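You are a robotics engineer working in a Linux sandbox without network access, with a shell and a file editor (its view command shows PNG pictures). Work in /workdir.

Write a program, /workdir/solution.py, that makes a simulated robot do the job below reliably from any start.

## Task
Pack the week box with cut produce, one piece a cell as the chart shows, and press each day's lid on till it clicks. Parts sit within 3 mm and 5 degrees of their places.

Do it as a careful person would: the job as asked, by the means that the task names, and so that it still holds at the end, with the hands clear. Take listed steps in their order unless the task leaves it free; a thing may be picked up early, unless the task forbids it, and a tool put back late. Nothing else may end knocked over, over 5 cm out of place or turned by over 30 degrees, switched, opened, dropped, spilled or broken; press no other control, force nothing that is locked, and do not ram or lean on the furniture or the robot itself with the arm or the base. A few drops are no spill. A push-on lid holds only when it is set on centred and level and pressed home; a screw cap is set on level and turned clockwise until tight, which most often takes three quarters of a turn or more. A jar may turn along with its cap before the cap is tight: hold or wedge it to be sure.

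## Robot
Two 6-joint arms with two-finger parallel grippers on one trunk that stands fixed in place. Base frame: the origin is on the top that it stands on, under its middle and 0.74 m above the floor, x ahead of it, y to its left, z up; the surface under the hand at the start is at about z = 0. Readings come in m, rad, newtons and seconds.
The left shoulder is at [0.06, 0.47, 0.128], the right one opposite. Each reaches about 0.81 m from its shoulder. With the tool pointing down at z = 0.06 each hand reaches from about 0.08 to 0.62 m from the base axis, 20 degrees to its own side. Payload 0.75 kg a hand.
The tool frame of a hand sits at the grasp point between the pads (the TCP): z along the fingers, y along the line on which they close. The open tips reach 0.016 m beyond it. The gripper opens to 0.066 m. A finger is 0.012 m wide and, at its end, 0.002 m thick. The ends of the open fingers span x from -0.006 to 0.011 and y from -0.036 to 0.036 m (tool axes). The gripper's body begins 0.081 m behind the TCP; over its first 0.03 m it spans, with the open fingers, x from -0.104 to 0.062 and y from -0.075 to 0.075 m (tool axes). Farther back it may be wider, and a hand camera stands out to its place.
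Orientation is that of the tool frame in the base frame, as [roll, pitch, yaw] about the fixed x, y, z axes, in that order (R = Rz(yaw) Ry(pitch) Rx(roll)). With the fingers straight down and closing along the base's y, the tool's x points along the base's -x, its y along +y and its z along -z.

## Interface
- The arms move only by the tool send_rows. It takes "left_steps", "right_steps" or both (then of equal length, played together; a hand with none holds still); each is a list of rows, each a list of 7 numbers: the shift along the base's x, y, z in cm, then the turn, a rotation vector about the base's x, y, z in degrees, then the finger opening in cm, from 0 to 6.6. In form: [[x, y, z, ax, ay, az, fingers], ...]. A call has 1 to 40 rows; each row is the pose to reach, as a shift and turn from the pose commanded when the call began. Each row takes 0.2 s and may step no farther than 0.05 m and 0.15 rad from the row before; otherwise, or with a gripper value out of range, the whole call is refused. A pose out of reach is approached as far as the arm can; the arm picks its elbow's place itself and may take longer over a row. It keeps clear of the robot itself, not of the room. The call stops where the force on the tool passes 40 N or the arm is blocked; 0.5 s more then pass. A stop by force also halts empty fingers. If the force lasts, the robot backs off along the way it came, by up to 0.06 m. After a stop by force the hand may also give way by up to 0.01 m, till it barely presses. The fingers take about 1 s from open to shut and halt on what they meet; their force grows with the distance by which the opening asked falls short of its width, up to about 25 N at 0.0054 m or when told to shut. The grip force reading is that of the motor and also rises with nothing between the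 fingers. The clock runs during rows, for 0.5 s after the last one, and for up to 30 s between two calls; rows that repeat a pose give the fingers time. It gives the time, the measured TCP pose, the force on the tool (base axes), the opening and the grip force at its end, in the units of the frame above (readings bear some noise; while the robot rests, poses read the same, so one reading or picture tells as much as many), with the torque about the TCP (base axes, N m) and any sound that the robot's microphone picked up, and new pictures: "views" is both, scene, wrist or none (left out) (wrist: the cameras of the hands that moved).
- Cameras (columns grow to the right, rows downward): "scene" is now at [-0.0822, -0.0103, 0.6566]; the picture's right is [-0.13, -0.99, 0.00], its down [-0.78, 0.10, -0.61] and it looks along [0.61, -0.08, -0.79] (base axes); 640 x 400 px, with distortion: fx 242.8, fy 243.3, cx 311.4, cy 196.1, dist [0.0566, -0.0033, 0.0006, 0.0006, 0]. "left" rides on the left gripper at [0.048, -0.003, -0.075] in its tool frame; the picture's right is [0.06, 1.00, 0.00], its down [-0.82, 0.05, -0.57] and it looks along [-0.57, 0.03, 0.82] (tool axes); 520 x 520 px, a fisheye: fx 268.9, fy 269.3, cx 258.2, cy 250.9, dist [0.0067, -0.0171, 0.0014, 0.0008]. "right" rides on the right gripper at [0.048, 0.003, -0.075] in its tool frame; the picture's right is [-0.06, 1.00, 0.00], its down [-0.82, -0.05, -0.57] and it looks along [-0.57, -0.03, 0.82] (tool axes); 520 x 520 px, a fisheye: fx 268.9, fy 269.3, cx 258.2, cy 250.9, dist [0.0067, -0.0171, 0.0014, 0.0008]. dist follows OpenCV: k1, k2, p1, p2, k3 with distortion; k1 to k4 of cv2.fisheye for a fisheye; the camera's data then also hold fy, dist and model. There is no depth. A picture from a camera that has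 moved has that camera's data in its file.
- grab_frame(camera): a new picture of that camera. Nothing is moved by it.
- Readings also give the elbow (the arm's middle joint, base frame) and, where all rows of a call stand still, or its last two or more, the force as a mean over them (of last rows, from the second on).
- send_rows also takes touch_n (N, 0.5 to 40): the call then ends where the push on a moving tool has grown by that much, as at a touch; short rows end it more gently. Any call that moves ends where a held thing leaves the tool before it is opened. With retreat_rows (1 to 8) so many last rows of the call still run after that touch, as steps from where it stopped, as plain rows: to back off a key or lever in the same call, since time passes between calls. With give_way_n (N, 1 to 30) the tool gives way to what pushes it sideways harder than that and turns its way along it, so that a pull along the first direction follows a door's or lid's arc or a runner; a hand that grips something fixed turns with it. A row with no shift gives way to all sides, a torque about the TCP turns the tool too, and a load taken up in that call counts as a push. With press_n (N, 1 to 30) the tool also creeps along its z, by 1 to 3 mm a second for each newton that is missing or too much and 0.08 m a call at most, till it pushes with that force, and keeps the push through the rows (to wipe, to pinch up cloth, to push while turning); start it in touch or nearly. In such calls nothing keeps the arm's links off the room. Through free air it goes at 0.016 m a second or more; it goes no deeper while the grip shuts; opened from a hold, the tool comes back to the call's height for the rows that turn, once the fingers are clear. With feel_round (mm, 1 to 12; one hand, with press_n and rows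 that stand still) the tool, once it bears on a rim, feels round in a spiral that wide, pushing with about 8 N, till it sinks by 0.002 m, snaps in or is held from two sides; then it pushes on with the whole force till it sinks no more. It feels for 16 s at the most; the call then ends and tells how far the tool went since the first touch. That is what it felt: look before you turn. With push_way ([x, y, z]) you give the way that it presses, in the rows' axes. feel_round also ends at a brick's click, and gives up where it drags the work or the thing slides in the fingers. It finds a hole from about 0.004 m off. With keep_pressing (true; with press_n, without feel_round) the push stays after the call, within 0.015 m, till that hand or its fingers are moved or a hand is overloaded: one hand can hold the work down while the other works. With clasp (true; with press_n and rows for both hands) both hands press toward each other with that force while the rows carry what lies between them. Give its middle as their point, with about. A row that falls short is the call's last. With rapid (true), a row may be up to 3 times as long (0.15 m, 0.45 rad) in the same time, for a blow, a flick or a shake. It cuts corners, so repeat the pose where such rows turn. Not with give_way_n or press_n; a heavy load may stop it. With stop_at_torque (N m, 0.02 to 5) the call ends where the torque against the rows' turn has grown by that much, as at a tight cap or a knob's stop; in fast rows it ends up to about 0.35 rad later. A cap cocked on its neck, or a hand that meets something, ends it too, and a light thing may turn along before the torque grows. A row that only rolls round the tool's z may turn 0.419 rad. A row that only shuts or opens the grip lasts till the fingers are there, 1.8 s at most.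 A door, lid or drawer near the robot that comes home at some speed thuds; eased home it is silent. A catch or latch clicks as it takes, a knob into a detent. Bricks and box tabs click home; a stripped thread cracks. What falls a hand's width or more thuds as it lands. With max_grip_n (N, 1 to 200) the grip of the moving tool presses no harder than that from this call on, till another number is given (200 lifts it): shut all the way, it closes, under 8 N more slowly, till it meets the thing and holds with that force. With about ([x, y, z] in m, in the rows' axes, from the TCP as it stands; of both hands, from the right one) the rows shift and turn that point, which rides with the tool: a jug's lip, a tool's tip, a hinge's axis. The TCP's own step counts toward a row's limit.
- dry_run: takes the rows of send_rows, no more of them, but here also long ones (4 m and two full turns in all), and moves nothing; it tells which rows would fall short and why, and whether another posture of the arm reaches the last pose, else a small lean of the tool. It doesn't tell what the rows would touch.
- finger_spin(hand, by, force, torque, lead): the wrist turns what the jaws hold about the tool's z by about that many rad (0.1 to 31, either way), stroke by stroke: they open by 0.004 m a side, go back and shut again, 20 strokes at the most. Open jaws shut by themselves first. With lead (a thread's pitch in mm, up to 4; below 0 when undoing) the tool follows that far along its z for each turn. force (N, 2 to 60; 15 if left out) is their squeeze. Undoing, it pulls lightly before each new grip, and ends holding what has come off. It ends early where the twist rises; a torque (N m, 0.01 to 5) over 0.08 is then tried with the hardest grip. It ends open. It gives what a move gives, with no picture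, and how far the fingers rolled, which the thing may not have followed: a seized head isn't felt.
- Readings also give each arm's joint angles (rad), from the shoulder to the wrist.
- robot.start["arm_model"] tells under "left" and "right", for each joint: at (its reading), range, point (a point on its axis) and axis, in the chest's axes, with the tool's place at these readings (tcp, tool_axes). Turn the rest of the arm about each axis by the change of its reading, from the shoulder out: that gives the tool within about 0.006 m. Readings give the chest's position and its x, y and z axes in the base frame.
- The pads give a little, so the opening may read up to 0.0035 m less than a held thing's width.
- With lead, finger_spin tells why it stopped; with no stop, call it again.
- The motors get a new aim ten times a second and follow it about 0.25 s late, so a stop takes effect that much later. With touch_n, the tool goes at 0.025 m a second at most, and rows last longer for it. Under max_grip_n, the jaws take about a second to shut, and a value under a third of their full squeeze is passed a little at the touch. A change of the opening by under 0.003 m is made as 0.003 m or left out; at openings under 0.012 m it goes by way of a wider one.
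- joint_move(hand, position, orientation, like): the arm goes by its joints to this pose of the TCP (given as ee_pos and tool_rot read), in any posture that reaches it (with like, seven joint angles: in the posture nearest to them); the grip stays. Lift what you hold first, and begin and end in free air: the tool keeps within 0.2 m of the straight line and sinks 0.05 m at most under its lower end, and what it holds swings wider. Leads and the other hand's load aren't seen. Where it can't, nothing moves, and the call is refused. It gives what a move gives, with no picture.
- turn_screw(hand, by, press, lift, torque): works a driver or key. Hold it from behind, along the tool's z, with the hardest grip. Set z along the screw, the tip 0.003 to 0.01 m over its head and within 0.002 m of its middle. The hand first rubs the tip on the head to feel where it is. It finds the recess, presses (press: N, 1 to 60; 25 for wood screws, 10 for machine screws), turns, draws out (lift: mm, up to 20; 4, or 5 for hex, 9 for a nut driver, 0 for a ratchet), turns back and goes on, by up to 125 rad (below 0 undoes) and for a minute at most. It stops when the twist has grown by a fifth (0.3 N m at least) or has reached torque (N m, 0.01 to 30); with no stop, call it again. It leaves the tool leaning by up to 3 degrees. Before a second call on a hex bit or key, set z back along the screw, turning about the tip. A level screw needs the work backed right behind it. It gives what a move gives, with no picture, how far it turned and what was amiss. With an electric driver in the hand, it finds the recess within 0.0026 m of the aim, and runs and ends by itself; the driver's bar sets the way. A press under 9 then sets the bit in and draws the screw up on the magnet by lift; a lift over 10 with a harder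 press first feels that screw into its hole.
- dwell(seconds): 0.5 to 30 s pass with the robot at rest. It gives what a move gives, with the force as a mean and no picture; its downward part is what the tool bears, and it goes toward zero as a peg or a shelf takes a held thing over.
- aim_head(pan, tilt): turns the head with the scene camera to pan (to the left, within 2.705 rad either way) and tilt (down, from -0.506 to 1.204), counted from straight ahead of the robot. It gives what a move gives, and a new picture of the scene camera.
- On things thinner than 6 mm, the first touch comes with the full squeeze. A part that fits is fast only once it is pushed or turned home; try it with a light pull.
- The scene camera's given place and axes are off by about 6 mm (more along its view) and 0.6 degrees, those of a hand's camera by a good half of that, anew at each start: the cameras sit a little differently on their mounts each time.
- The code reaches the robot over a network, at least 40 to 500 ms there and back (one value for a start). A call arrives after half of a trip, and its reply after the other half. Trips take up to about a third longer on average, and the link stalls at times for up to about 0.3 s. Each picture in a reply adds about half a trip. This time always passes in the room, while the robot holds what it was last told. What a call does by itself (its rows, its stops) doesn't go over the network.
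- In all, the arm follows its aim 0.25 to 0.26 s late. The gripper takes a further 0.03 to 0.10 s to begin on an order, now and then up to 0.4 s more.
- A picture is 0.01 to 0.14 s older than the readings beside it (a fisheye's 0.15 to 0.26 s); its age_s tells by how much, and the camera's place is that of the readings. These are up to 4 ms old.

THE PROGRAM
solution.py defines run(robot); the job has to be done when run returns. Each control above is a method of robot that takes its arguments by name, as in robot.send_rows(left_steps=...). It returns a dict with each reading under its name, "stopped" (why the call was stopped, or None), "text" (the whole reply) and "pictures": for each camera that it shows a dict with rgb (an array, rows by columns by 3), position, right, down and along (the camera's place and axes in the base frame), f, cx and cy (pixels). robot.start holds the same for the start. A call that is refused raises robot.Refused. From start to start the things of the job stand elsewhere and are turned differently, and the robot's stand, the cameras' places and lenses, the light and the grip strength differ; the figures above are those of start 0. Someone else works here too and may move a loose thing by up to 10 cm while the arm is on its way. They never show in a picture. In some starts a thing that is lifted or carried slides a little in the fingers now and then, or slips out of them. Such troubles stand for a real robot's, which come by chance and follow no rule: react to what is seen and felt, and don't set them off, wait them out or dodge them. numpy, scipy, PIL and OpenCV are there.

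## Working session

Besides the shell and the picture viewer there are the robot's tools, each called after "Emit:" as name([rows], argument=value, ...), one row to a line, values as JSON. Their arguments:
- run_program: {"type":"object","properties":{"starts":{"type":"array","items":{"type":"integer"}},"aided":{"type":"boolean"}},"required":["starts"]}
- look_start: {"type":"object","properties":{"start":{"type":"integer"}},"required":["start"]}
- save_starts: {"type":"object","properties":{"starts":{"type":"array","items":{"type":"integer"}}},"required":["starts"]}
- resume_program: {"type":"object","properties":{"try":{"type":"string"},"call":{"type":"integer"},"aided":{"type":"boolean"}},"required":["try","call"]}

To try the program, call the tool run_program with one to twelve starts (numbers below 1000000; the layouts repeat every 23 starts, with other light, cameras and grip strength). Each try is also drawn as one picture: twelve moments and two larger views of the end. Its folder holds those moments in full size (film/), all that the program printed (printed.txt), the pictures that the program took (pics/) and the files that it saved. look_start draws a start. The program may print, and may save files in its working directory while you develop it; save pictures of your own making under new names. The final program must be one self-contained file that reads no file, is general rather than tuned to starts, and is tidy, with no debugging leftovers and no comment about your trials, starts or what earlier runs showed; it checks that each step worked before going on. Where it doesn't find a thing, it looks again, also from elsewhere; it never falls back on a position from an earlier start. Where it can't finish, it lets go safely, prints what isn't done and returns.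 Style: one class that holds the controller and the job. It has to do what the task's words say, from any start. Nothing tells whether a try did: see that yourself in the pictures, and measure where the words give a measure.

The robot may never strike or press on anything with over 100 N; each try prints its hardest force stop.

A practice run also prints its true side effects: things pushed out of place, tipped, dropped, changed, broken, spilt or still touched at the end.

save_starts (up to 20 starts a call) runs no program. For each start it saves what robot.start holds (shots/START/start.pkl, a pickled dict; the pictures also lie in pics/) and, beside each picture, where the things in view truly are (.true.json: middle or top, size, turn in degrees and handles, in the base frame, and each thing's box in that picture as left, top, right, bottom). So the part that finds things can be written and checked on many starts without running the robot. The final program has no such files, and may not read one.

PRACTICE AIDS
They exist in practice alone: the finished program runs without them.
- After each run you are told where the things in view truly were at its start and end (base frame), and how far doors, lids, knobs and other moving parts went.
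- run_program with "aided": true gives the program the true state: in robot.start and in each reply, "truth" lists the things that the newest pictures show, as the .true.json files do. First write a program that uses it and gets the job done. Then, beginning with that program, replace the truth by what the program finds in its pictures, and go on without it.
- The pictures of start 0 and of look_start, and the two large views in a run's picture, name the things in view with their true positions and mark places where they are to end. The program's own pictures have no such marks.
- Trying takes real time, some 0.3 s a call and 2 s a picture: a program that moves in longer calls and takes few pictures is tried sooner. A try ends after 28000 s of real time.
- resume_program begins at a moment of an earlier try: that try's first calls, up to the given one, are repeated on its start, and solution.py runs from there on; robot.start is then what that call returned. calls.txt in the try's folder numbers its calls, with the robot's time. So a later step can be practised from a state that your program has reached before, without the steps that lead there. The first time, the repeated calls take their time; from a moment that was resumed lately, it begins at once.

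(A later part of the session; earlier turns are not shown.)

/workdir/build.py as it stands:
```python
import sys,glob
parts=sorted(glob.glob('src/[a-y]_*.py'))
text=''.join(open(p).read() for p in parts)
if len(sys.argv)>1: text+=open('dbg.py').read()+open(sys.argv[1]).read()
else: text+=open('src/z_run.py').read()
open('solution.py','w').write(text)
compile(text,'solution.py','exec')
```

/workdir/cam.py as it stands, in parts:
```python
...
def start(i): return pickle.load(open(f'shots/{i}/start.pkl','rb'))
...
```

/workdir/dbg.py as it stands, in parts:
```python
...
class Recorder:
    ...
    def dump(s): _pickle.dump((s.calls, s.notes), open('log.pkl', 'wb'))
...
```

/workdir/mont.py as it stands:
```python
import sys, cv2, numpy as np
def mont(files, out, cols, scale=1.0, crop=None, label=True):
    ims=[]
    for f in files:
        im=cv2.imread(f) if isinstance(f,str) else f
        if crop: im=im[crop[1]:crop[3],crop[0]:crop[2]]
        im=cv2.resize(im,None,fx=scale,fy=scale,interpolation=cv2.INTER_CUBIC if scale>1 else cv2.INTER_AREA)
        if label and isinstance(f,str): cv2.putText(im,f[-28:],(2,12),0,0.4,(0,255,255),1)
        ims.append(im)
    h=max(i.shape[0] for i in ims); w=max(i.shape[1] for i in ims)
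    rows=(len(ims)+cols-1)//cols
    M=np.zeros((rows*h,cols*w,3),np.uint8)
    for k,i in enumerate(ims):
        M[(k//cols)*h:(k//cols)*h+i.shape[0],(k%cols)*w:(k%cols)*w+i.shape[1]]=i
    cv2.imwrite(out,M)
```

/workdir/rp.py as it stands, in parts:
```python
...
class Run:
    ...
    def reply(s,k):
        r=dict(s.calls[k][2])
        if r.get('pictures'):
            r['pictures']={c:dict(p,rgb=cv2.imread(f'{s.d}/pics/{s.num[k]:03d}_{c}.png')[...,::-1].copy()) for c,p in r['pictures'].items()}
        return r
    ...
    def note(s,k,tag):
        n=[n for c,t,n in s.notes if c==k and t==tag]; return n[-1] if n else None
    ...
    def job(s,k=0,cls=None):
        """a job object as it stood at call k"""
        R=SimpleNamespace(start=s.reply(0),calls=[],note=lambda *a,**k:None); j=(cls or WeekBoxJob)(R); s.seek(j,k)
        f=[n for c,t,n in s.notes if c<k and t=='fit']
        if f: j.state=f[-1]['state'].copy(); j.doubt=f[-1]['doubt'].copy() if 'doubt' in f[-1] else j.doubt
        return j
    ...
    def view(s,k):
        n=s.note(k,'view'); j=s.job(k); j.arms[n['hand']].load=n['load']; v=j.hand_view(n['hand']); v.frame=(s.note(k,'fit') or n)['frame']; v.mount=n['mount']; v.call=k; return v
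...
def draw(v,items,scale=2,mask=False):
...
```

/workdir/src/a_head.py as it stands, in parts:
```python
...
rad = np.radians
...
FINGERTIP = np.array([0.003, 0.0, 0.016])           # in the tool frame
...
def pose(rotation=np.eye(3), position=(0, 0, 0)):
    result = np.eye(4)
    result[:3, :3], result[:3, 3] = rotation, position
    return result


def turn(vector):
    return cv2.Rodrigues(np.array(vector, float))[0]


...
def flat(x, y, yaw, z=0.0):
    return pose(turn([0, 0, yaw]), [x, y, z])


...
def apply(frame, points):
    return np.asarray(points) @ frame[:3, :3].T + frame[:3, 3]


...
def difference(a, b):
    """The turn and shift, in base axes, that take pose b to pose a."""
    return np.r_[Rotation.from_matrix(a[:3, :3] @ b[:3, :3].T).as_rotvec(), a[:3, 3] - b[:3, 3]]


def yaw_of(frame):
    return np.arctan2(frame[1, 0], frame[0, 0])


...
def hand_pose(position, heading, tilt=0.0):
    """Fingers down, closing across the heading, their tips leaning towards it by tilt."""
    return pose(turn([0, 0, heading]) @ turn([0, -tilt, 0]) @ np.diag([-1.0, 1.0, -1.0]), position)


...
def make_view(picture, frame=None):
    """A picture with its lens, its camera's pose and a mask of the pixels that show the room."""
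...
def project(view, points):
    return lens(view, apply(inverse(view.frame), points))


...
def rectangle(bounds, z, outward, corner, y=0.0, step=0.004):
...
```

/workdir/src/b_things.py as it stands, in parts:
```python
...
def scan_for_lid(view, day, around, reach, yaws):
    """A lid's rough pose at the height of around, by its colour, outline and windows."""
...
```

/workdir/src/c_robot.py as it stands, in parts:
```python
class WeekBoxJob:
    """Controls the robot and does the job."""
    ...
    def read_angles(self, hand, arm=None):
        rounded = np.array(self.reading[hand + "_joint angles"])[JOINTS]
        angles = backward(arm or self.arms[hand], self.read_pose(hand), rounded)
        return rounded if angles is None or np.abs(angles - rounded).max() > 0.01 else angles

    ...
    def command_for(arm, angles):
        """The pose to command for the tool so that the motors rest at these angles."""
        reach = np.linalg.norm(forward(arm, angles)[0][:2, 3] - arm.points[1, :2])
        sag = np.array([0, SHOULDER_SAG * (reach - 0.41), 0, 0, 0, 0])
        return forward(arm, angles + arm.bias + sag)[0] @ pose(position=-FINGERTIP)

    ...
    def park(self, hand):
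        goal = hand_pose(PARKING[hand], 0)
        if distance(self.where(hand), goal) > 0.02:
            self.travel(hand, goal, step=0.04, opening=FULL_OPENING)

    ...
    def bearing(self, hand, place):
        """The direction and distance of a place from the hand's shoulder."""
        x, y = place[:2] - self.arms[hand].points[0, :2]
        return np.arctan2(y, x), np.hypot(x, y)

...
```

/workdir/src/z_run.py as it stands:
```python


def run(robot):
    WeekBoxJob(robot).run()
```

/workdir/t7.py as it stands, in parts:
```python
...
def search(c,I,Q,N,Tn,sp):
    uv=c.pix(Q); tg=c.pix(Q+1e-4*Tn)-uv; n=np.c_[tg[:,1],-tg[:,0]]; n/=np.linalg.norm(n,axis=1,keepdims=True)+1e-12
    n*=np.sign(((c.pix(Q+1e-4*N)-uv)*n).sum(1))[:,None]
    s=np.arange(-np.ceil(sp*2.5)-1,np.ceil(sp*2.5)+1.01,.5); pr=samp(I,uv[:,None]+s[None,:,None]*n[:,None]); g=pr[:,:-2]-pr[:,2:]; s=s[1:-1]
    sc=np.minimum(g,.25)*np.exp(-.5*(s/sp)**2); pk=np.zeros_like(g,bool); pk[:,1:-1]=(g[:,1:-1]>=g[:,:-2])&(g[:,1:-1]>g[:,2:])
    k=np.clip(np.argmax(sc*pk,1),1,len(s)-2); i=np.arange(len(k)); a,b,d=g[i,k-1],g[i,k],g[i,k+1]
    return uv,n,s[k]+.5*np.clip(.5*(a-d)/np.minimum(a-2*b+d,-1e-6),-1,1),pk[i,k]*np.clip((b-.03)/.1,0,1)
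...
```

```bash
cd /workdir && cat > t51.py <<'E'
from rp import *
for s in range(23):
    st=pickle.load(open(f'shots/{s}/start.pkl','rb')); v=make_view(st['pictures']['scene'])
    out=[]
    for day in range(5):
        sc,l=scan_for_lid(v,day,flat(0.4,-0.25,0),(0.3,0.4),rad(np.arange(0,180,6)))
        out.append('%d %.2f (%.3f %.3f %3.0f) r%.3f'%(day,sc,*l[:2,3],np.degrees(yaw_of(l))%180,np.hypot(l[0,3]-.06,l[1,3]+.47)))
    print(s,out[1],'|',out[3],'|',out[0],'|',out[4])
E
python3 t51.py
cat > e9.py <<'E'
def run(robot):
    j=WeekBoxJob(robot); arm=j.arms['right']; out=[]
    j.park('right')
    cur=arm.command
    for roll in (-130,-110,-90,-70,-45,0,45,70,90,110,130):
      for tilt in (0,12,24,-10):
        for r in (0.11,0.125,0.14,0.15,0.16,0.17,0.18):
            rows=[]; zs=np.arange(0.17,0.0,-0.01)
            for z in np.r_[0.23,zs]:
                g=hand_pose((0.06+r,-0.47,z),rad(roll),rad(tilt))@pose(position=-FINGERTIP)
                st=difference(g,cur); rows.append(np.r_[100*st[3:],np.degrees(st[:3]),3.0].tolist())
            try: x=robot.dry_run(right_steps=rows)
            except robot.Refused as e: x={'text':'REF '+str(e)}
            out.append((roll,tilt,r,x['text']))
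            if 'short' not in x['text']: break
    _pickle.dump(out,open('dry.pkl','wb'))
    print(out[0]); print(out[-1]); print(x.keys())
E
python3 build.py e9.py
```

```text
0 1 0.48 (0.228 -0.457 108) r0.168 | 3 0.70 (0.334 -0.445  90) r0.275 | 0 0.50 (0.520 -0.448  90) r0.461 | 4 0.40 (0.485 -0.184  84) r0.513
1 1 0.66 (0.223 -0.445  90) r0.165 | 3 0.74 (0.326 -0.460  96) r0.266 | 0 0.56 (0.507 -0.381  96) r0.456 | 4 0.58 (0.505 -0.168  84) r0.538
2 1 0.62 (0.218 -0.457  84) r0.159 | 3 0.78 (0.348 -0.467 102) r0.288 | 0 0.41 (0.602 -0.423  72) r0.544 | 4 0.63 (0.462 -0.176  72) r0.498
3 1 0.57 (0.229 -0.463  90) r0.169 | 3 0.70 (0.322 -0.447  84) r0.263 | 0 0.51 (0.520 -0.448  90) r0.461 | 4 0.41 (0.514 -0.178  90) r0.540
4 1 0.49 (0.229 -0.475  90) r0.169 | 3 0.58 (0.316 -0.433  90) r0.259 | 0 0.45 (0.502 -0.457  84) r0.442 | 4 0.35 (0.458 -0.176 102) r0.495
5 1 0.49 (0.219 -0.480  96) r0.159 | 3 0.73 (0.335 -0.466  84) r0.275 | 0 0.49 (0.571 -0.464  66) r0.511 | 4 0.69 (0.442 -0.097  90) r0.534
6 1 0.42 (0.234 -0.469  78) r0.174 | 3 0.65 (0.343 -0.449  84) r0.284 | 0 0.45 (0.563 -0.465  54) r0.503 | 4 0.22 (0.513 -0.117  96) r0.574
7 1 0.48 (0.250 -0.470  84) r0.190 | 3 0.68 (0.337 -0.448  90) r0.278 | 0 0.49 (0.540 -0.460 102) r0.480 | 4 0.35 (0.487 -0.115  90) r0.555
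8 1 0.52 (0.220 -0.472  90) r0.160 | 3 0.74 (0.356 -0.460  96) r0.296 | 0 0.53 (0.559 -0.497  72) r0.500 | 4 0.57 (0.541 -0.211  90) r0.546
9 1 0.38 (0.217 -0.550  90) r0.176 | 3 0.68 (0.333 -0.559  96) r0.287 | 0 0.53 (0.517 -0.550  90) r0.464 | 4 0.33 (0.487 -0.328  90) r0.450
10 1 0.56 (0.234 -0.445  96) r0.175 | 3 0.74 (0.331 -0.450  96) r0.271 | 0 0.56 (0.555 -0.461  78) r0.495 | 4 0.71 (0.464 -0.157  84) r0.511
11 1 0.68 (0.193 -0.432 102) r0.139 | 3 0.75 (0.312 -0.428  84) r0.255 | 0 0.51 (0.577 -0.433  90) r0.518 | 4 0.54 (0.463 -0.223  90) r0.473
12 1 0.63 (0.219 -0.438  78) r0.162 | 3 0.78 (0.325 -0.460  90) r0.265 | 0 0.55 (0.544 -0.446  96) r0.485 | 4 0.47 (0.490 -0.136  84) r0.545
13 1 0.60 (0.205 -0.471  84) r0.145 | 3 0.72 (0.321 -0.489  84) r0.261 | 0 0.52 (0.561 -0.461 102) r0.501 | 4 0.48 (0.511 -0.160  96) r0.547
14 1 0.62 (0.217 -0.486  96) r0.158 | 3 0.76 (0.322 -0.451  90) r0.263 | 0 0.54 (0.523 -0.466  90) r0.463 | 4 0.59 (0.481 -0.121  90) r0.547
15 1 0.63 (0.229 -0.470 102) r0.169 | 3 0.80 (0.331 -0.445  90) r0.272 | 0 0.58 (0.538 -0.454 102) r0.479 | 4 0.72 (0.473 -0.124  78) r0.538
16 1 0.61 (0.250 -0.470  84) r0.190 | 3 0.84 (0.340 -0.448  90) r0.281 | 0 0.59 (0.561 -0.465  96) r0.501 | 4 0.64 (0.496 -0.095 102) r0.575
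17 1 0.51 (0.219 -0.451 108) r0.160 | 3 0.64 (0.334 -0.433  90) r0.276 | 0 0.45 (0.553 -0.462  84) r0.493 | 4 0.13 (0.517 -0.190  90) r0.536
18 1 0.66 (0.227 -0.413  78) r0.177 | 3 0.78 (0.331 -0.427  90) r0.274 | 0 0.58 (0.521 -0.454  96) r0.461 | 4 0.44 (0.498 -0.152  96) r0.541
19 1 0.47 (0.223 -0.439  90) r0.166 | 3 0.73 (0.349 -0.460  90) r0.289 | 0 0.51 (0.578 -0.478  72) r0.518 | 4 0.58 (0.455 -0.096  84) r0.544
20 1 0.63 (0.223 -0.472 102) r0.163 | 3 0.78 (0.343 -0.446  84) r0.284 | 0 0.58 (0.549 -0.441  84) r0.490 | 4 0.63 (0.518 -0.111  96) r0.582
21 1 0.53 (0.221 -0.485  78) r0.162 | 3 0.75 (0.349 -0.445  90) r0.290 | 0 0.53 (0.535 -0.460  90) r0.475 | 4 0.63 (0.502 -0.085  90) r0.586
22 1 0.71 (0.227 -0.443  96) r0.169 | 3 0.80 (0.325 -0.439  90) r0.267 | 0 0.64 (0.526 -0.475  96) r0.466 | 4 0.68 (0.500 -0.101  84) r0.575
```

Emit:
run_program(starts=[2], aided=true)

```text
start 2: the program ran to its end; ended at 49 s after 284 calls; force stops 0; side effects: none; picture: runs/017_start2/film.png
truly, at the start (base frame, m): week box middle [0.248, -0.162, 0.03], turned -86.0 degrees; kale floret middle [0.486, 0.228, 0.023], turned -86.0 degrees; cucumber round middle [0.421, 0.23, 0.024], turned -70.0 degrees; apple wedge middle [0.229, 0.235, 0.018], turned -69.0 degrees; carrot stub middle [0.357, 0.229, 0.019], turned -91.0 degrees; apple wedge middle [0.227, 0.161, 0.018], turned -109.0 degrees; pineapple cube middle [0.295, 0.23, 0.025], turned -91.0 degrees; pineapple cube middle [0.293, 0.159, 0.025], turned -67.0 degrees; kale floret middle [0.485, 0.157, 0.023], turned -92.0 degrees; cucumber round middle [0.421, 0.158, 0.024], turned -105.0 degrees; apple wedge middle [0.228, 0.09, 0.018], turned -110.0 degrees; carrot stub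 middle [0.355, 0.159, 0.019], turned -112.0 degrees; kale floret middle [0.482, 0.083, 0.023], turned -109.0 degrees; cucumber round middle [0.417, 0.086, 0.024], turned -71.0 degrees; pineapple cube middle [0.289, 0.091, 0.025], turned -106.0 degrees; carrot stub middle [0.355, 0.089, 0.019], turned -71.0 degrees
truly, at the end (base frame, m): week box middle [0.248, -0.162, 0.03], turned -86.0 degrees; kale floret middle [0.486, 0.228, 0.023], turned -86.0 degrees; cucumber round middle [0.421, 0.23, 0.024], turned -70.0 degrees; apple wedge middle [0.229, 0.235, 0.018], turned -69.0 degrees; carrot stub middle [0.357, 0.229, 0.019], turned -91.0 degrees; apple wedge middle [0.227, 0.161, 0.018], turned -109.0 degrees; pineapple cube middle [0.295, 0.23, 0.025], turned -91.0 degrees; pineapple cube middle [0.293, 0.159, 0.025], turned -67.0 degrees; kale floret middle [0.485, 0.157, 0.023], turned -92.0 degrees; cucumber round middle [0.421, 0.158, 0.024], turned -105.0 degrees; apple wedge middle [0.228, 0.09, 0.018], turned -110.0 degrees; carrot stub middle [0.355, 0.159, 0.019], turned -112.0 degrees; kale floret middle [0.482, 0.083, 0.023], turned -109.0 degrees; cucumber round middle [0.417, 0.086, 0.024], turned -71.0 degrees; pineapple cube middle [0.289, 0.091, 0.025], turned -106.0 degrees; carrot stub middle [0.355, 0.089, 0.019], turned -71.0 degrees
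(-130, 0, 0.11, "right hand would fall short: row 12, 13, 14, 15, 16, 17, 18 (row 12: the arm would meet the robot's body; short by 0.012 m and 0.0 rad; no clear posture reaches the last pose from here)")
(130, -10, 0.18, "right hand would fall short: row 17, 18 (row 17: the arm would meet the robot's body; short by 0.004 m and 0.0 rad; no clear posture reaches the last pose from here; it does with the tool turned by [-0.262, 0.017, -0.035] rad about the base axes)")
dict_keys(['stopped', 'text', 'right hand would fall short', 'truth', 'pictures'])
```

```bash
cd /workdir && cat > t52.py <<'E'
import pickle,re,sys,numpy as np
out=pickle.load(open(sys.argv[1]+'/dry.pkl','rb'))
zs=np.r_[0.23,np.arange(0.17,0.0,-0.01)]
last=None
for *key,r,t in out:
    if key!=last: print(); print(key,end=' '); last=key
    m=re.search(r'short: row ([\d, ]+)',t)
    if m:
        rows=[int(a) for a in m.group(1).replace(' ','').split(',') if a]
        why='B' if 'body' in t else 'X'
        print('%.0f:%s%.0f-%.0f'%(r*1000,why,100*zs[rows[0]-1],100*zs[rows[-1]-1]),end=' ')
    else: print('%.0f:ok'%(r*1000),end=' ')
print(); print(out[20][-1]); print([t for *_,t in out if 'short' not in t][0])
E
python3 t52.py runs/017_start2
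```

```text
[-130, 0] 110:B7-1 125:B7-1 140:B7-1 150:B5-1 160:B3-1 170:B2-1 180:ok 
[-130, 12] 110:B7-1 125:B7-1 140:B7-1 150:B4-1 160:B2-1 170:ok 
[-130, 24] 110:B8-1 125:B7-1 140:B7-1 150:B3-1 160:ok 
[-130, -10] 110:B7-1 125:B7-1 140:B7-1 150:B6-1 160:B4-1 170:B3-1 180:ok 
[-110, 0] 110:B7-1 125:B7-1 140:B7-1 150:B5-1 160:B4-1 170:B2-1 180:ok 
[-110, 12] 110:B7-1 125:B7-1 140:B7-1 150:B5-1 160:B3-1 170:ok 
[-110, 24] 110:B8-1 125:B8-1 140:B7-1 150:B5-1 160:B2-1 170:ok 
[-110, -10] 110:B8-1 125:B7-1 140:B7-1 150:B6-1 160:B5-1 170:B3-1 180:B2-1 
[-90, 0] 110:B7-1 125:B7-1 140:B7-1 150:B6-1 160:B4-1 170:B2-1 180:ok 
[-90, 12] 110:B7-1 125:B7-1 140:B7-1 150:B6-1 160:B4-1 170:B1-1 180:ok 
[-90, 24] 110:B8-1 125:B8-1 140:B8-1 150:B6-1 160:B4-1 170:B1-1 180:ok 
[-90, -10] 110:B8-1 125:B7-1 140:B7-1 150:B6-1 160:B4-1 170:B2-1 180:ok 
[-70, 0] 110:B7-1 125:B7-1 140:B7-1 150:B6-1 160:B4-1 170:B1-1 180:ok 
[-70, 12] 110:B8-1 125:B8-1 140:B8-1 150:B6-1 160:B4-1 170:B2-1 180:ok 
[-70, 24] 110:B10-1 125:B8-1 140:B8-1 150:B6-1 160:B5-1 170:B3-1 180:B2-1 
[-70, -10] 110:B7-1 125:B7-1 140:B7-1 150:B6-1 160:B4-1 170:B1-1 180:ok 
[-45, 0] 110:B7-1 125:B7-1 140:B7-1 150:B5-1 160:B3-1 170:B1-1 180:ok 
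[-45, 12] 110:B7-1 125:B7-1 140:B7-1 150:B6-1 160:B4-1 170:B3-1 180:B1-1 
[-45, 24] 110:B11-1 125:B9-1 140:B8-1 150:B6-1 160:B5-1 170:B4-1 180:B3-1 
[-45, -10] 110:B7-1 125:B7-1 140:B7-1 150:B4-1 160:B1-1 170:ok 
[0, 0] 110:B7-1 125:B3-1 140:ok 
[0, 12] 110:B8-1 125:B5-1 140:B2-1 150:ok 
[0, 24] 110:B8-1 125:B6-1 140:B4-1 150:B3-1 160:B2-1 170:B1-1 180:B1-1 
[0, -10] 110:B7-1 125:ok 
[45, 0] 110:B7-1 125:B7-1 140:B7-1 150:B4-1 160:B2-1 170:ok 
[45, 12] 110:B7-1 125:B7-1 140:B7-1 150:B5-1 160:B4-1 170:B2-1 180:ok 
[45, 24] 110:B9-1 125:B7-1 140:B7-1 150:B6-1 160:B5-1 170:B3-1 180:B3-1 
[45, -10] 110:B7-1 125:B7-1 140:B7-1 150:B3-1 160:B1-1 170:ok 
[70, 0] 110:B7-1 125:B7-1 140:B7-1 150:B5-1 160:B3-1 170:B1-1 180:ok 
[70, 12] 110:B8-1 125:B8-1 140:B7-1 150:B6-1 160:B4-1 170:B3-1 180:B1-1 
[70, 24] 110:B8-1 125:B8-1 140:B8-1 150:B6-1 160:B5-1 170:B4-1 180:B3-1 
[70, -10] 110:B7-1 125:B7-1 140:B7-1 150:B5-1 160:B3-1 170:ok 
[90, 0] 110:B7-1 125:B7-1 140:B7-1 150:B6-1 160:B4-1 170:B2-1 180:ok 
[90, 12] 110:B8-1 125:B8-1 140:B8-1 150:B6-1 160:B4-1 170:B2-1 180:ok 
[90, 24] 110:B8-1 125:B8-1 140:B8-1 150:B7-1 160:B5-1 170:B3-1 180:ok 
[90, -10] 110:B7-1 125:B7-1 140:B7-1 150:B6-1 160:B4-1 170:B1-1 180:ok 
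[110, 0] 110:B7-1 125:B7-1 140:B7-1 150:B6-1 160:B4-1 170:B2-1 180:ok 
[110, 12] 110:B7-1 125:B7-1 140:B7-1 150:B6-1 160:B4-1 170:B1-1 180:ok 
[110, 24] 110:B8-1 125:B8-1 140:B8-1 150:B6-1 160:B3-1 170:ok 
[110, -10] 110:B8-1 125:B7-1 140:B7-1 150:B6-1 160:B4-1 170:B3-1 180:B1-1 
[130, 0] 110:B7-1 125:B7-1 140:B7-1 150:B6-1 160:B4-1 170:B2-1 180:ok 
[130, 12] 110:B7-1 125:B7-1 140:B7-1 150:B5-1 160:B3-1 170:ok 
[130, 24] 110:B8-1 125:B8-1 140:B7-1 150:B4-1 160:ok 
[130, -10] 110:B8-1 125:B7-1 140:B7-1 150:B6-1 160:B5-1 170:B3-1 180:B2-1 
right hand would fall short: row 12, 13, 14, 15, 16, 17, 18 (row 12: the arm would meet the robot's body; short by 0.011 m and 0.0 rad; no clear posture reaches the last pose from here)
every row is in reach
```

```bash
cd /workdir && cat > e9.py <<'E'
def run(robot):
    import re
    j=WeekBoxJob(robot); arm=j.arms['right']; out=[]
    j.park('right')
    cur=arm.command
    rs=np.arange(0.21,0.06,-0.004)
    for roll in (-110,-90,-70,0,70,90,110):
      for lean in (0,5,10,15,20,25,30):
        line=[]
        for z in (0.005,0.015,0.035,0.06):
            rows=[]
            for r in rs:
                g=pose(position=(0.06+r,-0.47,z))@pose(turn([0,rad(lean),0]))@hand_pose((0,0,0),rad(roll),0)@pose(position=-FINGERTIP)
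                st=difference(g,cur); rows.append(np.r_[100*st[3:],np.degrees(st[:3]),3.0].tolist())
            x=robot.dry_run(right_steps=rows)
            m=re.search(r'short: row (\d+)',x['text'])
            line.append(round(1000*rs[int(m.group(1))-1]) if m else 0)
        out.append((roll,lean,line))
    _pickle.dump(out,open('dry.pkl','wb'))
E
python3 build.py e9.py; python3 - <<'E'
import sys; sys.path.insert(0,'/workdir')
from rp import *
r=Run('016_start2')
ims=[cv2.resize(r.reply(k)['pictures']['right']['rgb'][80:440,60:460,::-1],None,fx=1.6,fy=1.6,interpolation=cv2.INTER_CUBIC) for k in (460,462)]
cv2.imwrite('v/a.png',np.hstack(ims))
E
```

```text
(no output)
```

Emit:
run_program(starts=[11], aided=true)

```text
start 11: the program ran to its end; ended at 46 s after 197 calls; force stops 0; side effects: none; picture: runs/018_start11/film.png
truly, at the start (base frame, m): week box middle [0.297, -0.157, 0.03], turned -88.0 degrees; kale floret middle [0.408, 0.259, 0.023], turned -82.0 degrees; cucumber round middle [0.343, 0.257, 0.024], turned -66.0 degrees; apple wedge middle [0.151, 0.248, 0.018], turned -65.0 degrees; carrot stub middle [0.28, 0.252, 0.019], turned -87.0 degrees; apple wedge middle [0.155, 0.175, 0.018], turned -105.0 degrees; pineapple cube middle [0.217, 0.248, 0.025], turned -87.0 degrees; pineapple cube middle [0.22, 0.177, 0.025], turned -63.0 degrees; kale floret middle [0.411, 0.188, 0.023], turned -88.0 degrees; cucumber round middle [0.348, 0.185, 0.024], turned -101.0 degrees; apple wedge middle [0.16, 0.103, 0.018], turned -106.0 degrees; carrot stub middle [0.282, 0.181, 0.019], turned -108.0 degrees; kale floret middle [0.414, 0.114, 0.023], turned -105.0 degrees; cucumber round middle [0.349, 0.112, 0.024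], turned -67.0 degrees; pineapple cube middle [0.221, 0.108, 0.025], turned -102.0 degrees; carrot stub middle [0.286, 0.111, 0.019], turned -67.0 degrees
truly, at the end (base frame, m): week box middle [0.297, -0.157, 0.03], turned -88.0 degrees; kale floret middle [0.408, 0.259, 0.023], turned -82.0 degrees; cucumber round middle [0.343, 0.257, 0.024], turned -66.0 degrees; apple wedge middle [0.151, 0.248, 0.018], turned -65.0 degrees; carrot stub middle [0.28, 0.252, 0.019], turned -87.0 degrees; apple wedge middle [0.155, 0.175, 0.018], turned -105.0 degrees; pineapple cube middle [0.217, 0.248, 0.025], turned -87.0 degrees; pineapple cube middle [0.22, 0.177, 0.025], turned -63.0 degrees; kale floret middle [0.411, 0.188, 0.023], turned -88.0 degrees; cucumber round middle [0.348, 0.185, 0.024], turned -101.0 degrees; apple wedge middle [0.16, 0.103, 0.018], turned -106.0 degrees; carrot stub middle [0.282, 0.181, 0.019], turned -108.0 degrees; kale floret middle [0.414, 0.114, 0.023], turned -105.0 degrees; cucumber round middle [0.349, 0.112, 0.024], turned -67.0 degrees; pineapple cube middle [0.221, 0.108, 0.025], turned -102.0 degrees; carrot stub middle [0.286, 0.111, 0.019], turned -67.0 degrees
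```

View /workdir/v/a.png

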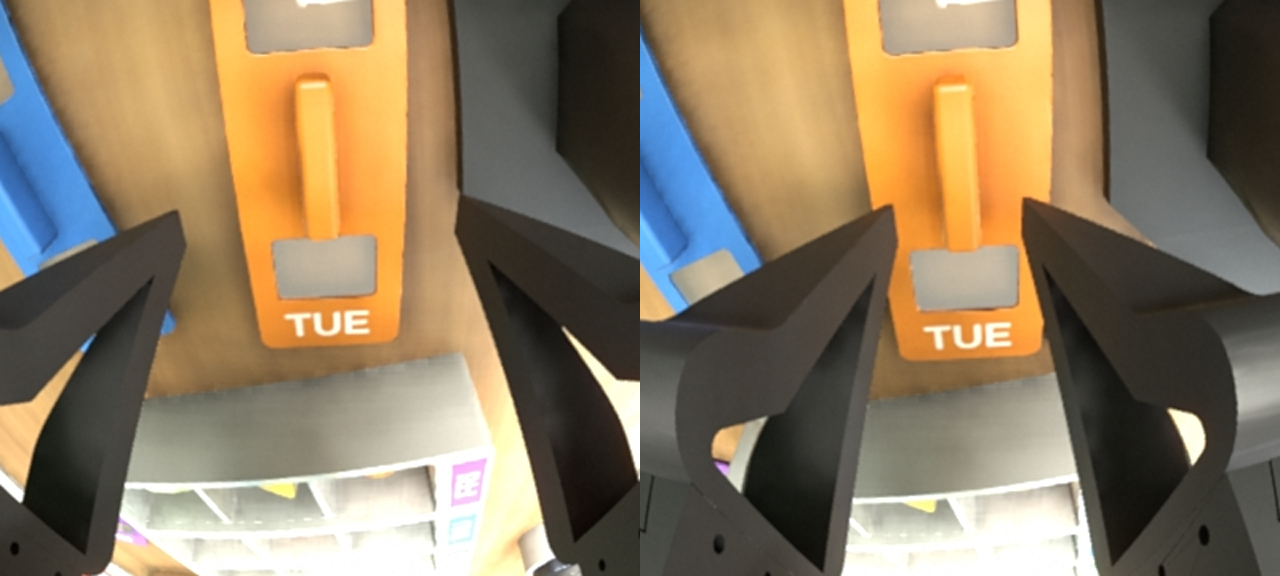

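```bash
cd /workdir && python3 -c "
import pickle
for o in pickle.load(open('runs/018_start11/dry.pkl','rb')): print(o)
" | paste - - - - - - - | sed 's/[(),]//g'; ls runs/016_start1 runs/016_start1/film
```

```text
-110 0 [174 170 162 146]	-110 5 [166 166 154 142]	-110 10 [158 158 150 142]	-110 15 [154 150 146 138]	-110 20 [146 146 142 138]	-110 25 [142 138 138 134]	-110 30 [134 134 134 134]
-90 0 [166 166 162 150]	-90 5 [162 162 158 146]	-90 10 [154 154 150 142]	-90 15 [150 150 146 142]	-90 20 [146 146 142 138]	-90 25 [138 138 138 138]	-90 30 [138 138 138 138]
-70 0 [170 166 162 150]	-70 5 [162 162 154 146]	-70 10 [154 154 150 142]	-70 15 [150 150 146 142]	-70 20 [142 142 142 138]	-70 25 [138 138 138 138]	-70 30 [134 138 138 138]
0 0 [130 130 122 118]	0 5 [126 122 118 114]	0 10 [118 118 114 114]	0 15 [114 114 114 114]	0 20 [110 110 114 114]	0 25 [106 110 114 114]	0 30 [106 110 114 114]
70 0 [170 170 158 146]	70 5 [162 162 154 142]	70 10 [158 154 146 138]	70 15 [150 146 142 138]	70 20 [142 138 138 138]	70 25 [134 134 134 134]	70 30 [134 134 134 134]
90 0 [166 166 162 150]	90 5 [162 162 154 146]	90 10 [154 154 150 142]	90 15 [150 150 146 142]	90 20 [146 146 142 138]	90 25 [138 138 138 138]	90 30 [138 138 138 138]
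110 0 [170 166 162 150]	110 5 [162 162 154 146]	110 10 [154 154 150 146]	110 15 [150 150 146 142]	110 20 [146 146 142 138]	110 25 [138 138 138 138]	110 30 [134 138 138 138]
runs/016_start1:
calls.txt
film
film.png
log.pkl
pics
printed.txt
solution.py

runs/016_start1/film:
00_0s.png
01_37s.png
02_98s.png
03_141s.png
04_204s.png
05_317s.png
06_449s.png
07_695s.png
08_815s.png
09_954s.png
10_1180s.png
11_1373s.png
```

View /workdir/runs/016_start4/film.png

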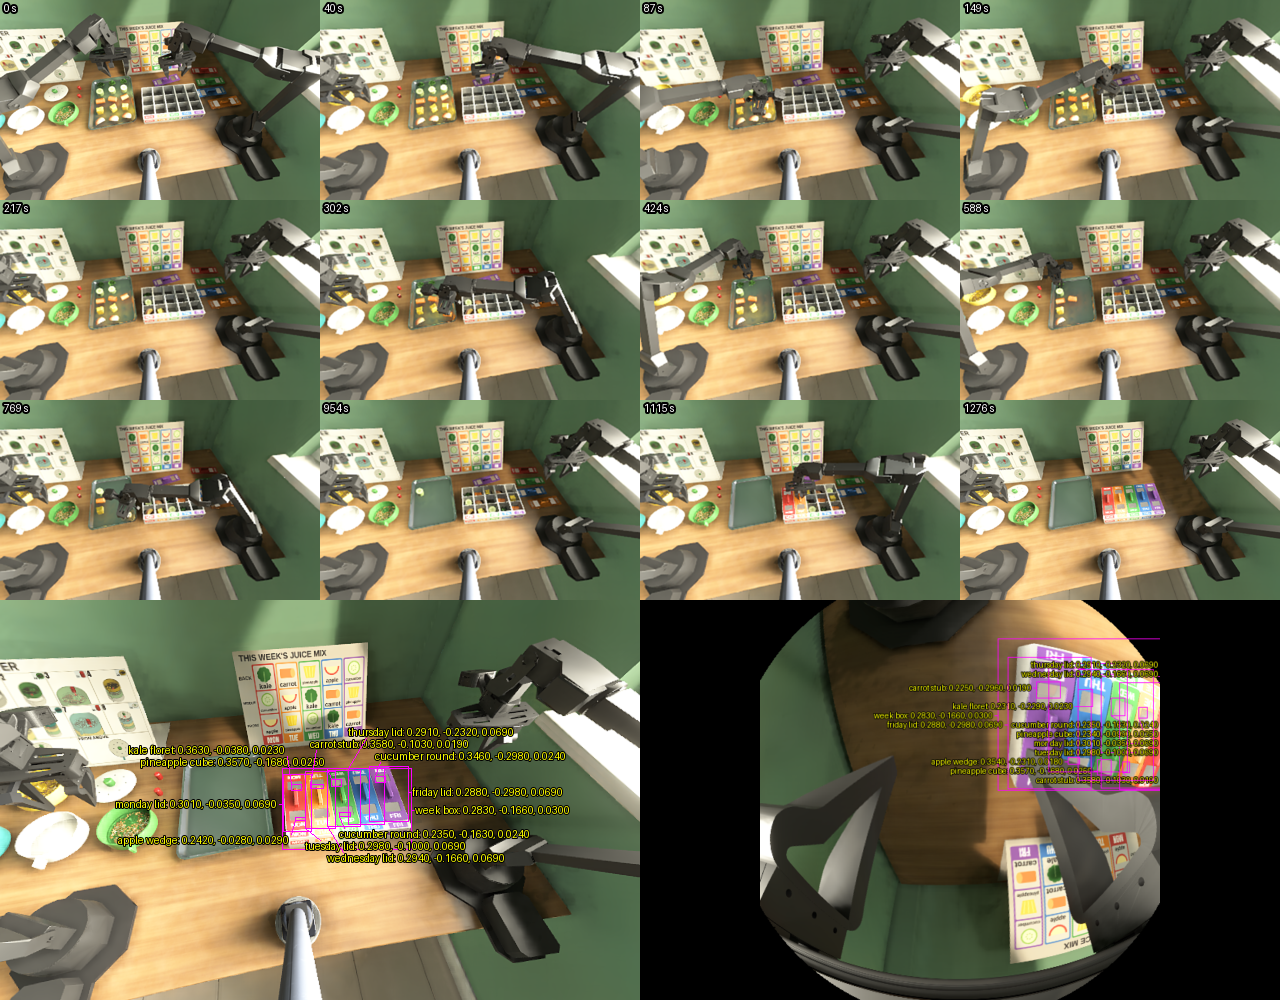

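```bash
cd /workdir && cat > t53.py <<'E'
from rp import *
r=Run('016_start4')
T=[c[2]['truth'] for c in r.calls if c[2].get('truth')]
print([t for t in T[-1] if 'lid' in t['name']][:1])
r=Run('016_start2')
ims=[]
for k in (458,460,462):
    v=r.view(k); lid=r.note(k,'held')['lid']
    P=np.vstack([rectangle((-.025,.025,-.006,.006),z,1,0,step=0.003)[:,0] for z in (0.0288,)]+[rectangle((-.025,.025,-.006,.006),0.0074,1,0,step=0.05)[:,0]])
    im=draw(v,[(apply(lid,P),(255,0,0))],4); c=np.int32(project(v,lid[:3,3])*4)
    ims.append(im[max(c[1]-330,0):max(c[1]-330,0)+600,c[0]-200:c[0]+200])
cv2.imwrite('v/a.png',np.hstack(ims))
# true against commanded reach at Tuesday's lid
for d in ['014_start3','014_start9','015_start14','015_start3','016_start1','016_start14','016_start3','016_start4','016_start5','016_start2']:
    r=Run(d)
    for c,t,n in r.notes:
        if t=='view' and n['hand']=='right' and n['where'][2,3]<.06 and np.hypot(*(n['where'][:2,3]-[.06,-.47]))<.21:
            j=r.job(c); a=j.arms['right']; st=[n2 for c2,t2,n2 in r.notes if t2=='state' and c2<c]
            if st: a.bias=st[-1]['arms']['right'].bias
            cm=j.command_for(a,j.read_angles('right'))@pose(position=FINGERTIP)
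            f=lambda p:'%.3f %.3f'%(j.bearing('right',p)[1],p[2])
            print(d,c,'true',f(n['where'][:3,3]),'cmd',f(cm[:3,3]),'| body true',f(apply(n['where'],[0,0,-.1])),'cmd',f(apply(cm,[0,0,-.1]))); break
E
python3 t53.py
```

```text
[]
014_start3 51 true 0.171 0.038 cmd 0.180 0.040 | body true 0.171 0.138 cmd 0.176 0.140
014_start9 48 true 0.168 0.049 cmd 0.177 0.050 | body true 0.169 0.149 cmd 0.175 0.150
015_start14 78 true 0.164 0.049 cmd 0.170 0.048 | body true 0.165 0.149 cmd 0.169 0.148
015_start3 68 true 0.169 0.037 cmd 0.178 0.038 | body true 0.169 0.137 cmd 0.174 0.138
016_start1 494 true 0.168 0.044 cmd 0.174 0.043 | body true 0.167 0.144 cmd 0.173 0.143
016_start14 494 true 0.168 0.044 cmd 0.174 0.043 | body true 0.167 0.144 cmd 0.173 0.143
016_start3 480 true 0.173 0.038 cmd 0.181 0.039 | body true 0.173 0.138 cmd 0.177 0.138
016_start4 483 true 0.187 0.039 cmd 0.194 0.039 | body true 0.187 0.139 cmd 0.191 0.139
016_start5 509 true 0.159 0.052 cmd 0.172 0.054 | body true 0.160 0.152 cmd 0.171 0.154
016_start2 462 true 0.153 0.059 cmd 0.158 0.057 | body true 0.154 0.159 cmd 0.156 0.157
```

View /workdir/v/a.png

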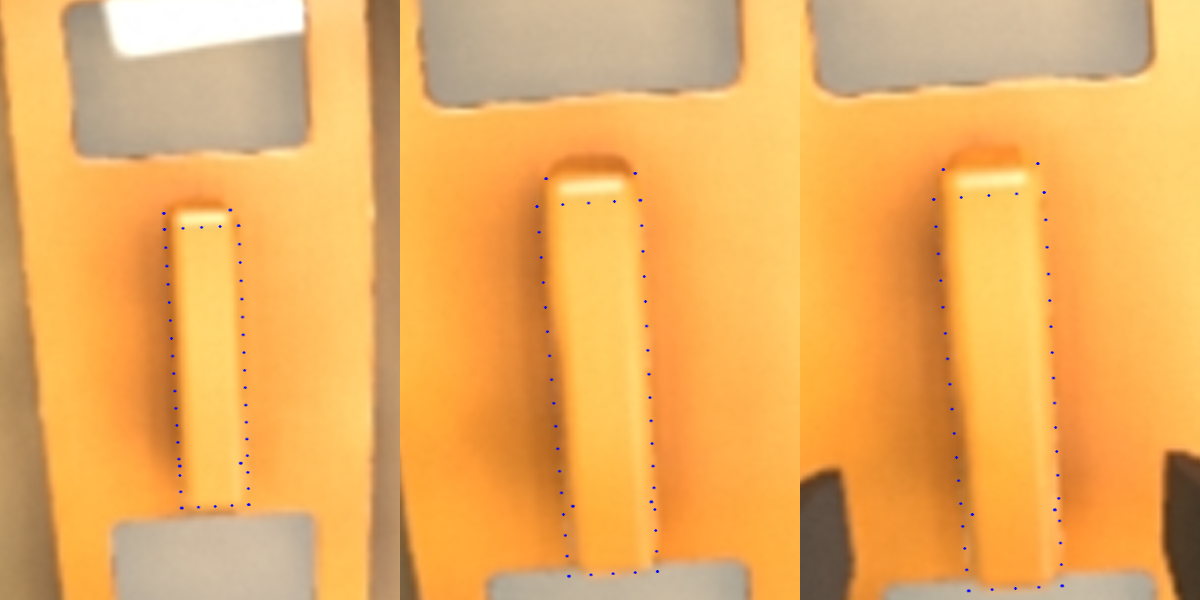

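```bash
cd /workdir && cat > t54.py <<'E'
from rp import *
import re
from scipy.optimize import least_squares
D=[]  # (rotation, z, boundary r)
for roll,lean,line in pickle.load(open('runs/018_start11/dry.pkl','rb')):
    for z,r in zip((0.005,0.015,0.035,0.06),line):
        if z<.02 and lean<=20: D.append((turn([0,rad(lean),0])@hand_pose((0,0,0),rad(roll),0)[:3,:3],z,r/1000+0.005,(roll,0,lean)))
out=pickle.load(open('runs/017_start2/dry.pkl','rb')); last={}
for roll,tilt,r,t in out:
    if 'short' in t: last[roll,tilt]=r
for (roll,tilt),r in last.items():
    D.append((hand_pose((0,0,0),rad(roll),rad(tilt))[:3,:3],.01,r+0.009,(roll,tilt,0)))
def clear(p,R,r):
    a,b,c,d,e=p[:5]
    P=np.array([(a,b,-c),(a,-b,-c),(e,b,-c),(e,-b,-c),(d,0,-c)])@R.T+[r,0,0]
    return np.hypot(P[:,0],P[:,1]).min()-p[5]
f=least_squares(lambda p:[clear(p,R,r) for R,z,r,_ in D],[.02,.075,.08,.04,-.03,.1])
print(f.x,np.abs(f.fun).max(),f.fun.std())
for p in [(0.0,0.075,0.08,0.035,-0.03,0.1),(0.01,0.075,0.08,0.035,-0.03,0.1)]:
    e=np.array([clear(p,R,r) for R,z,r,_ in D]); print(p,e.min(),e.max(),e.mean(),[D[i][3] for i in np.argsort(-e)[:5]],[D[i][3] for i in np.argsort(e)[:5]])
# one-ring model: ellipse
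def clear2(p,R,r):
    t=np.linspace(0,2*np.pi,16,endpoint=False)
    P=np.stack([p[0]+p[1]*np.cos(t),p[2]*np.sin(t),-p[3]+0*t],1)@R.T+[r,0,0]
    return np.hypot(P[:,0],P[:,1]).min()-p[4]
f=least_squares(lambda p:[clear2(p,R,r) for R,z,r,_ in D],[0,.04,.075,.08,.1]); print(f.x,f.fun.min(),f.fun.max())
def clear3(p,R,r):
    P=np.array([(0,p[0],-p[1]),(0,-p[0],-p[1])])@R.T+[r,0,0]
    return np.hypot(P[:,0],P[:,1]).min()-p[2]
f=least_squares(lambda p:[clear3(p,R,r) for R,z,r,_ in D],[.04,.08,.13]); print(f.x,f.fun.min(),f.fun.max(),[(D[i][3],round(f.fun[i],3)) for i in np.argsort(-np.abs(f.fun))[:12]])
E
python3 t54.py
```

```text
[ 0.0115  0.0412  0.0774  0.0044 -0.0202  0.1341] 0.018578511200694592 0.004382161497707481
(0.0, 0.075, 0.08, 0.035, -0.03, 0.1) -0.009701840515323398 0.04062008721988172 0.005460073442161013 [(45, -10, 0), (-45, -10, 0), (-45, 0, 0), (-45, 12, 0), (45, 0, 0)] [(110, 0, 0), (110, 0, 10), (110, 0, 10), (110, 0, 5), (110, 0, 5)]
(0.01, 0.075, 0.08, 0.035, -0.03, 0.1) -0.009701840515323398 0.031315141220745135 0.0037186317654293306 [(45, -10, 0), (-45, -10, 0), (-45, 0, 0), (0, 24, 0), (-45, 12, 0)] [(110, 0, 0), (110, 0, 10), (110, 0, 10), (110, 0, 5), (110, 0, 5)]
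[-0.0062 -0.      0.0312  0.0809  0.1482] -0.010003949829556519 0.01700453182147718
[0.0343 0.0785 0.1452] -0.008482247850782276 0.01561781189567124 [((0, 24, 0), np.float64(0.016)), ((-130, 24, 0), np.float64(0.015)), ((130, 24, 0), np.float64(0.015)), ((-45, -10, 0), np.float64(0.013)), ((45, -10, 0), np.float64(0.013)), ((130, 12, 0), np.float64(0.012)), ((-130, 12, 0), np.float64(0.012)), ((-45, 0, 0), np.float64(0.011)), ((110, 12, 0), np.float64(0.01)), ((130, -10, 0), np.float64(0.009)), ((-130, 0, 0), np.float64(0.009)), ((130, 0, 0), np.float64(0.009))]
```

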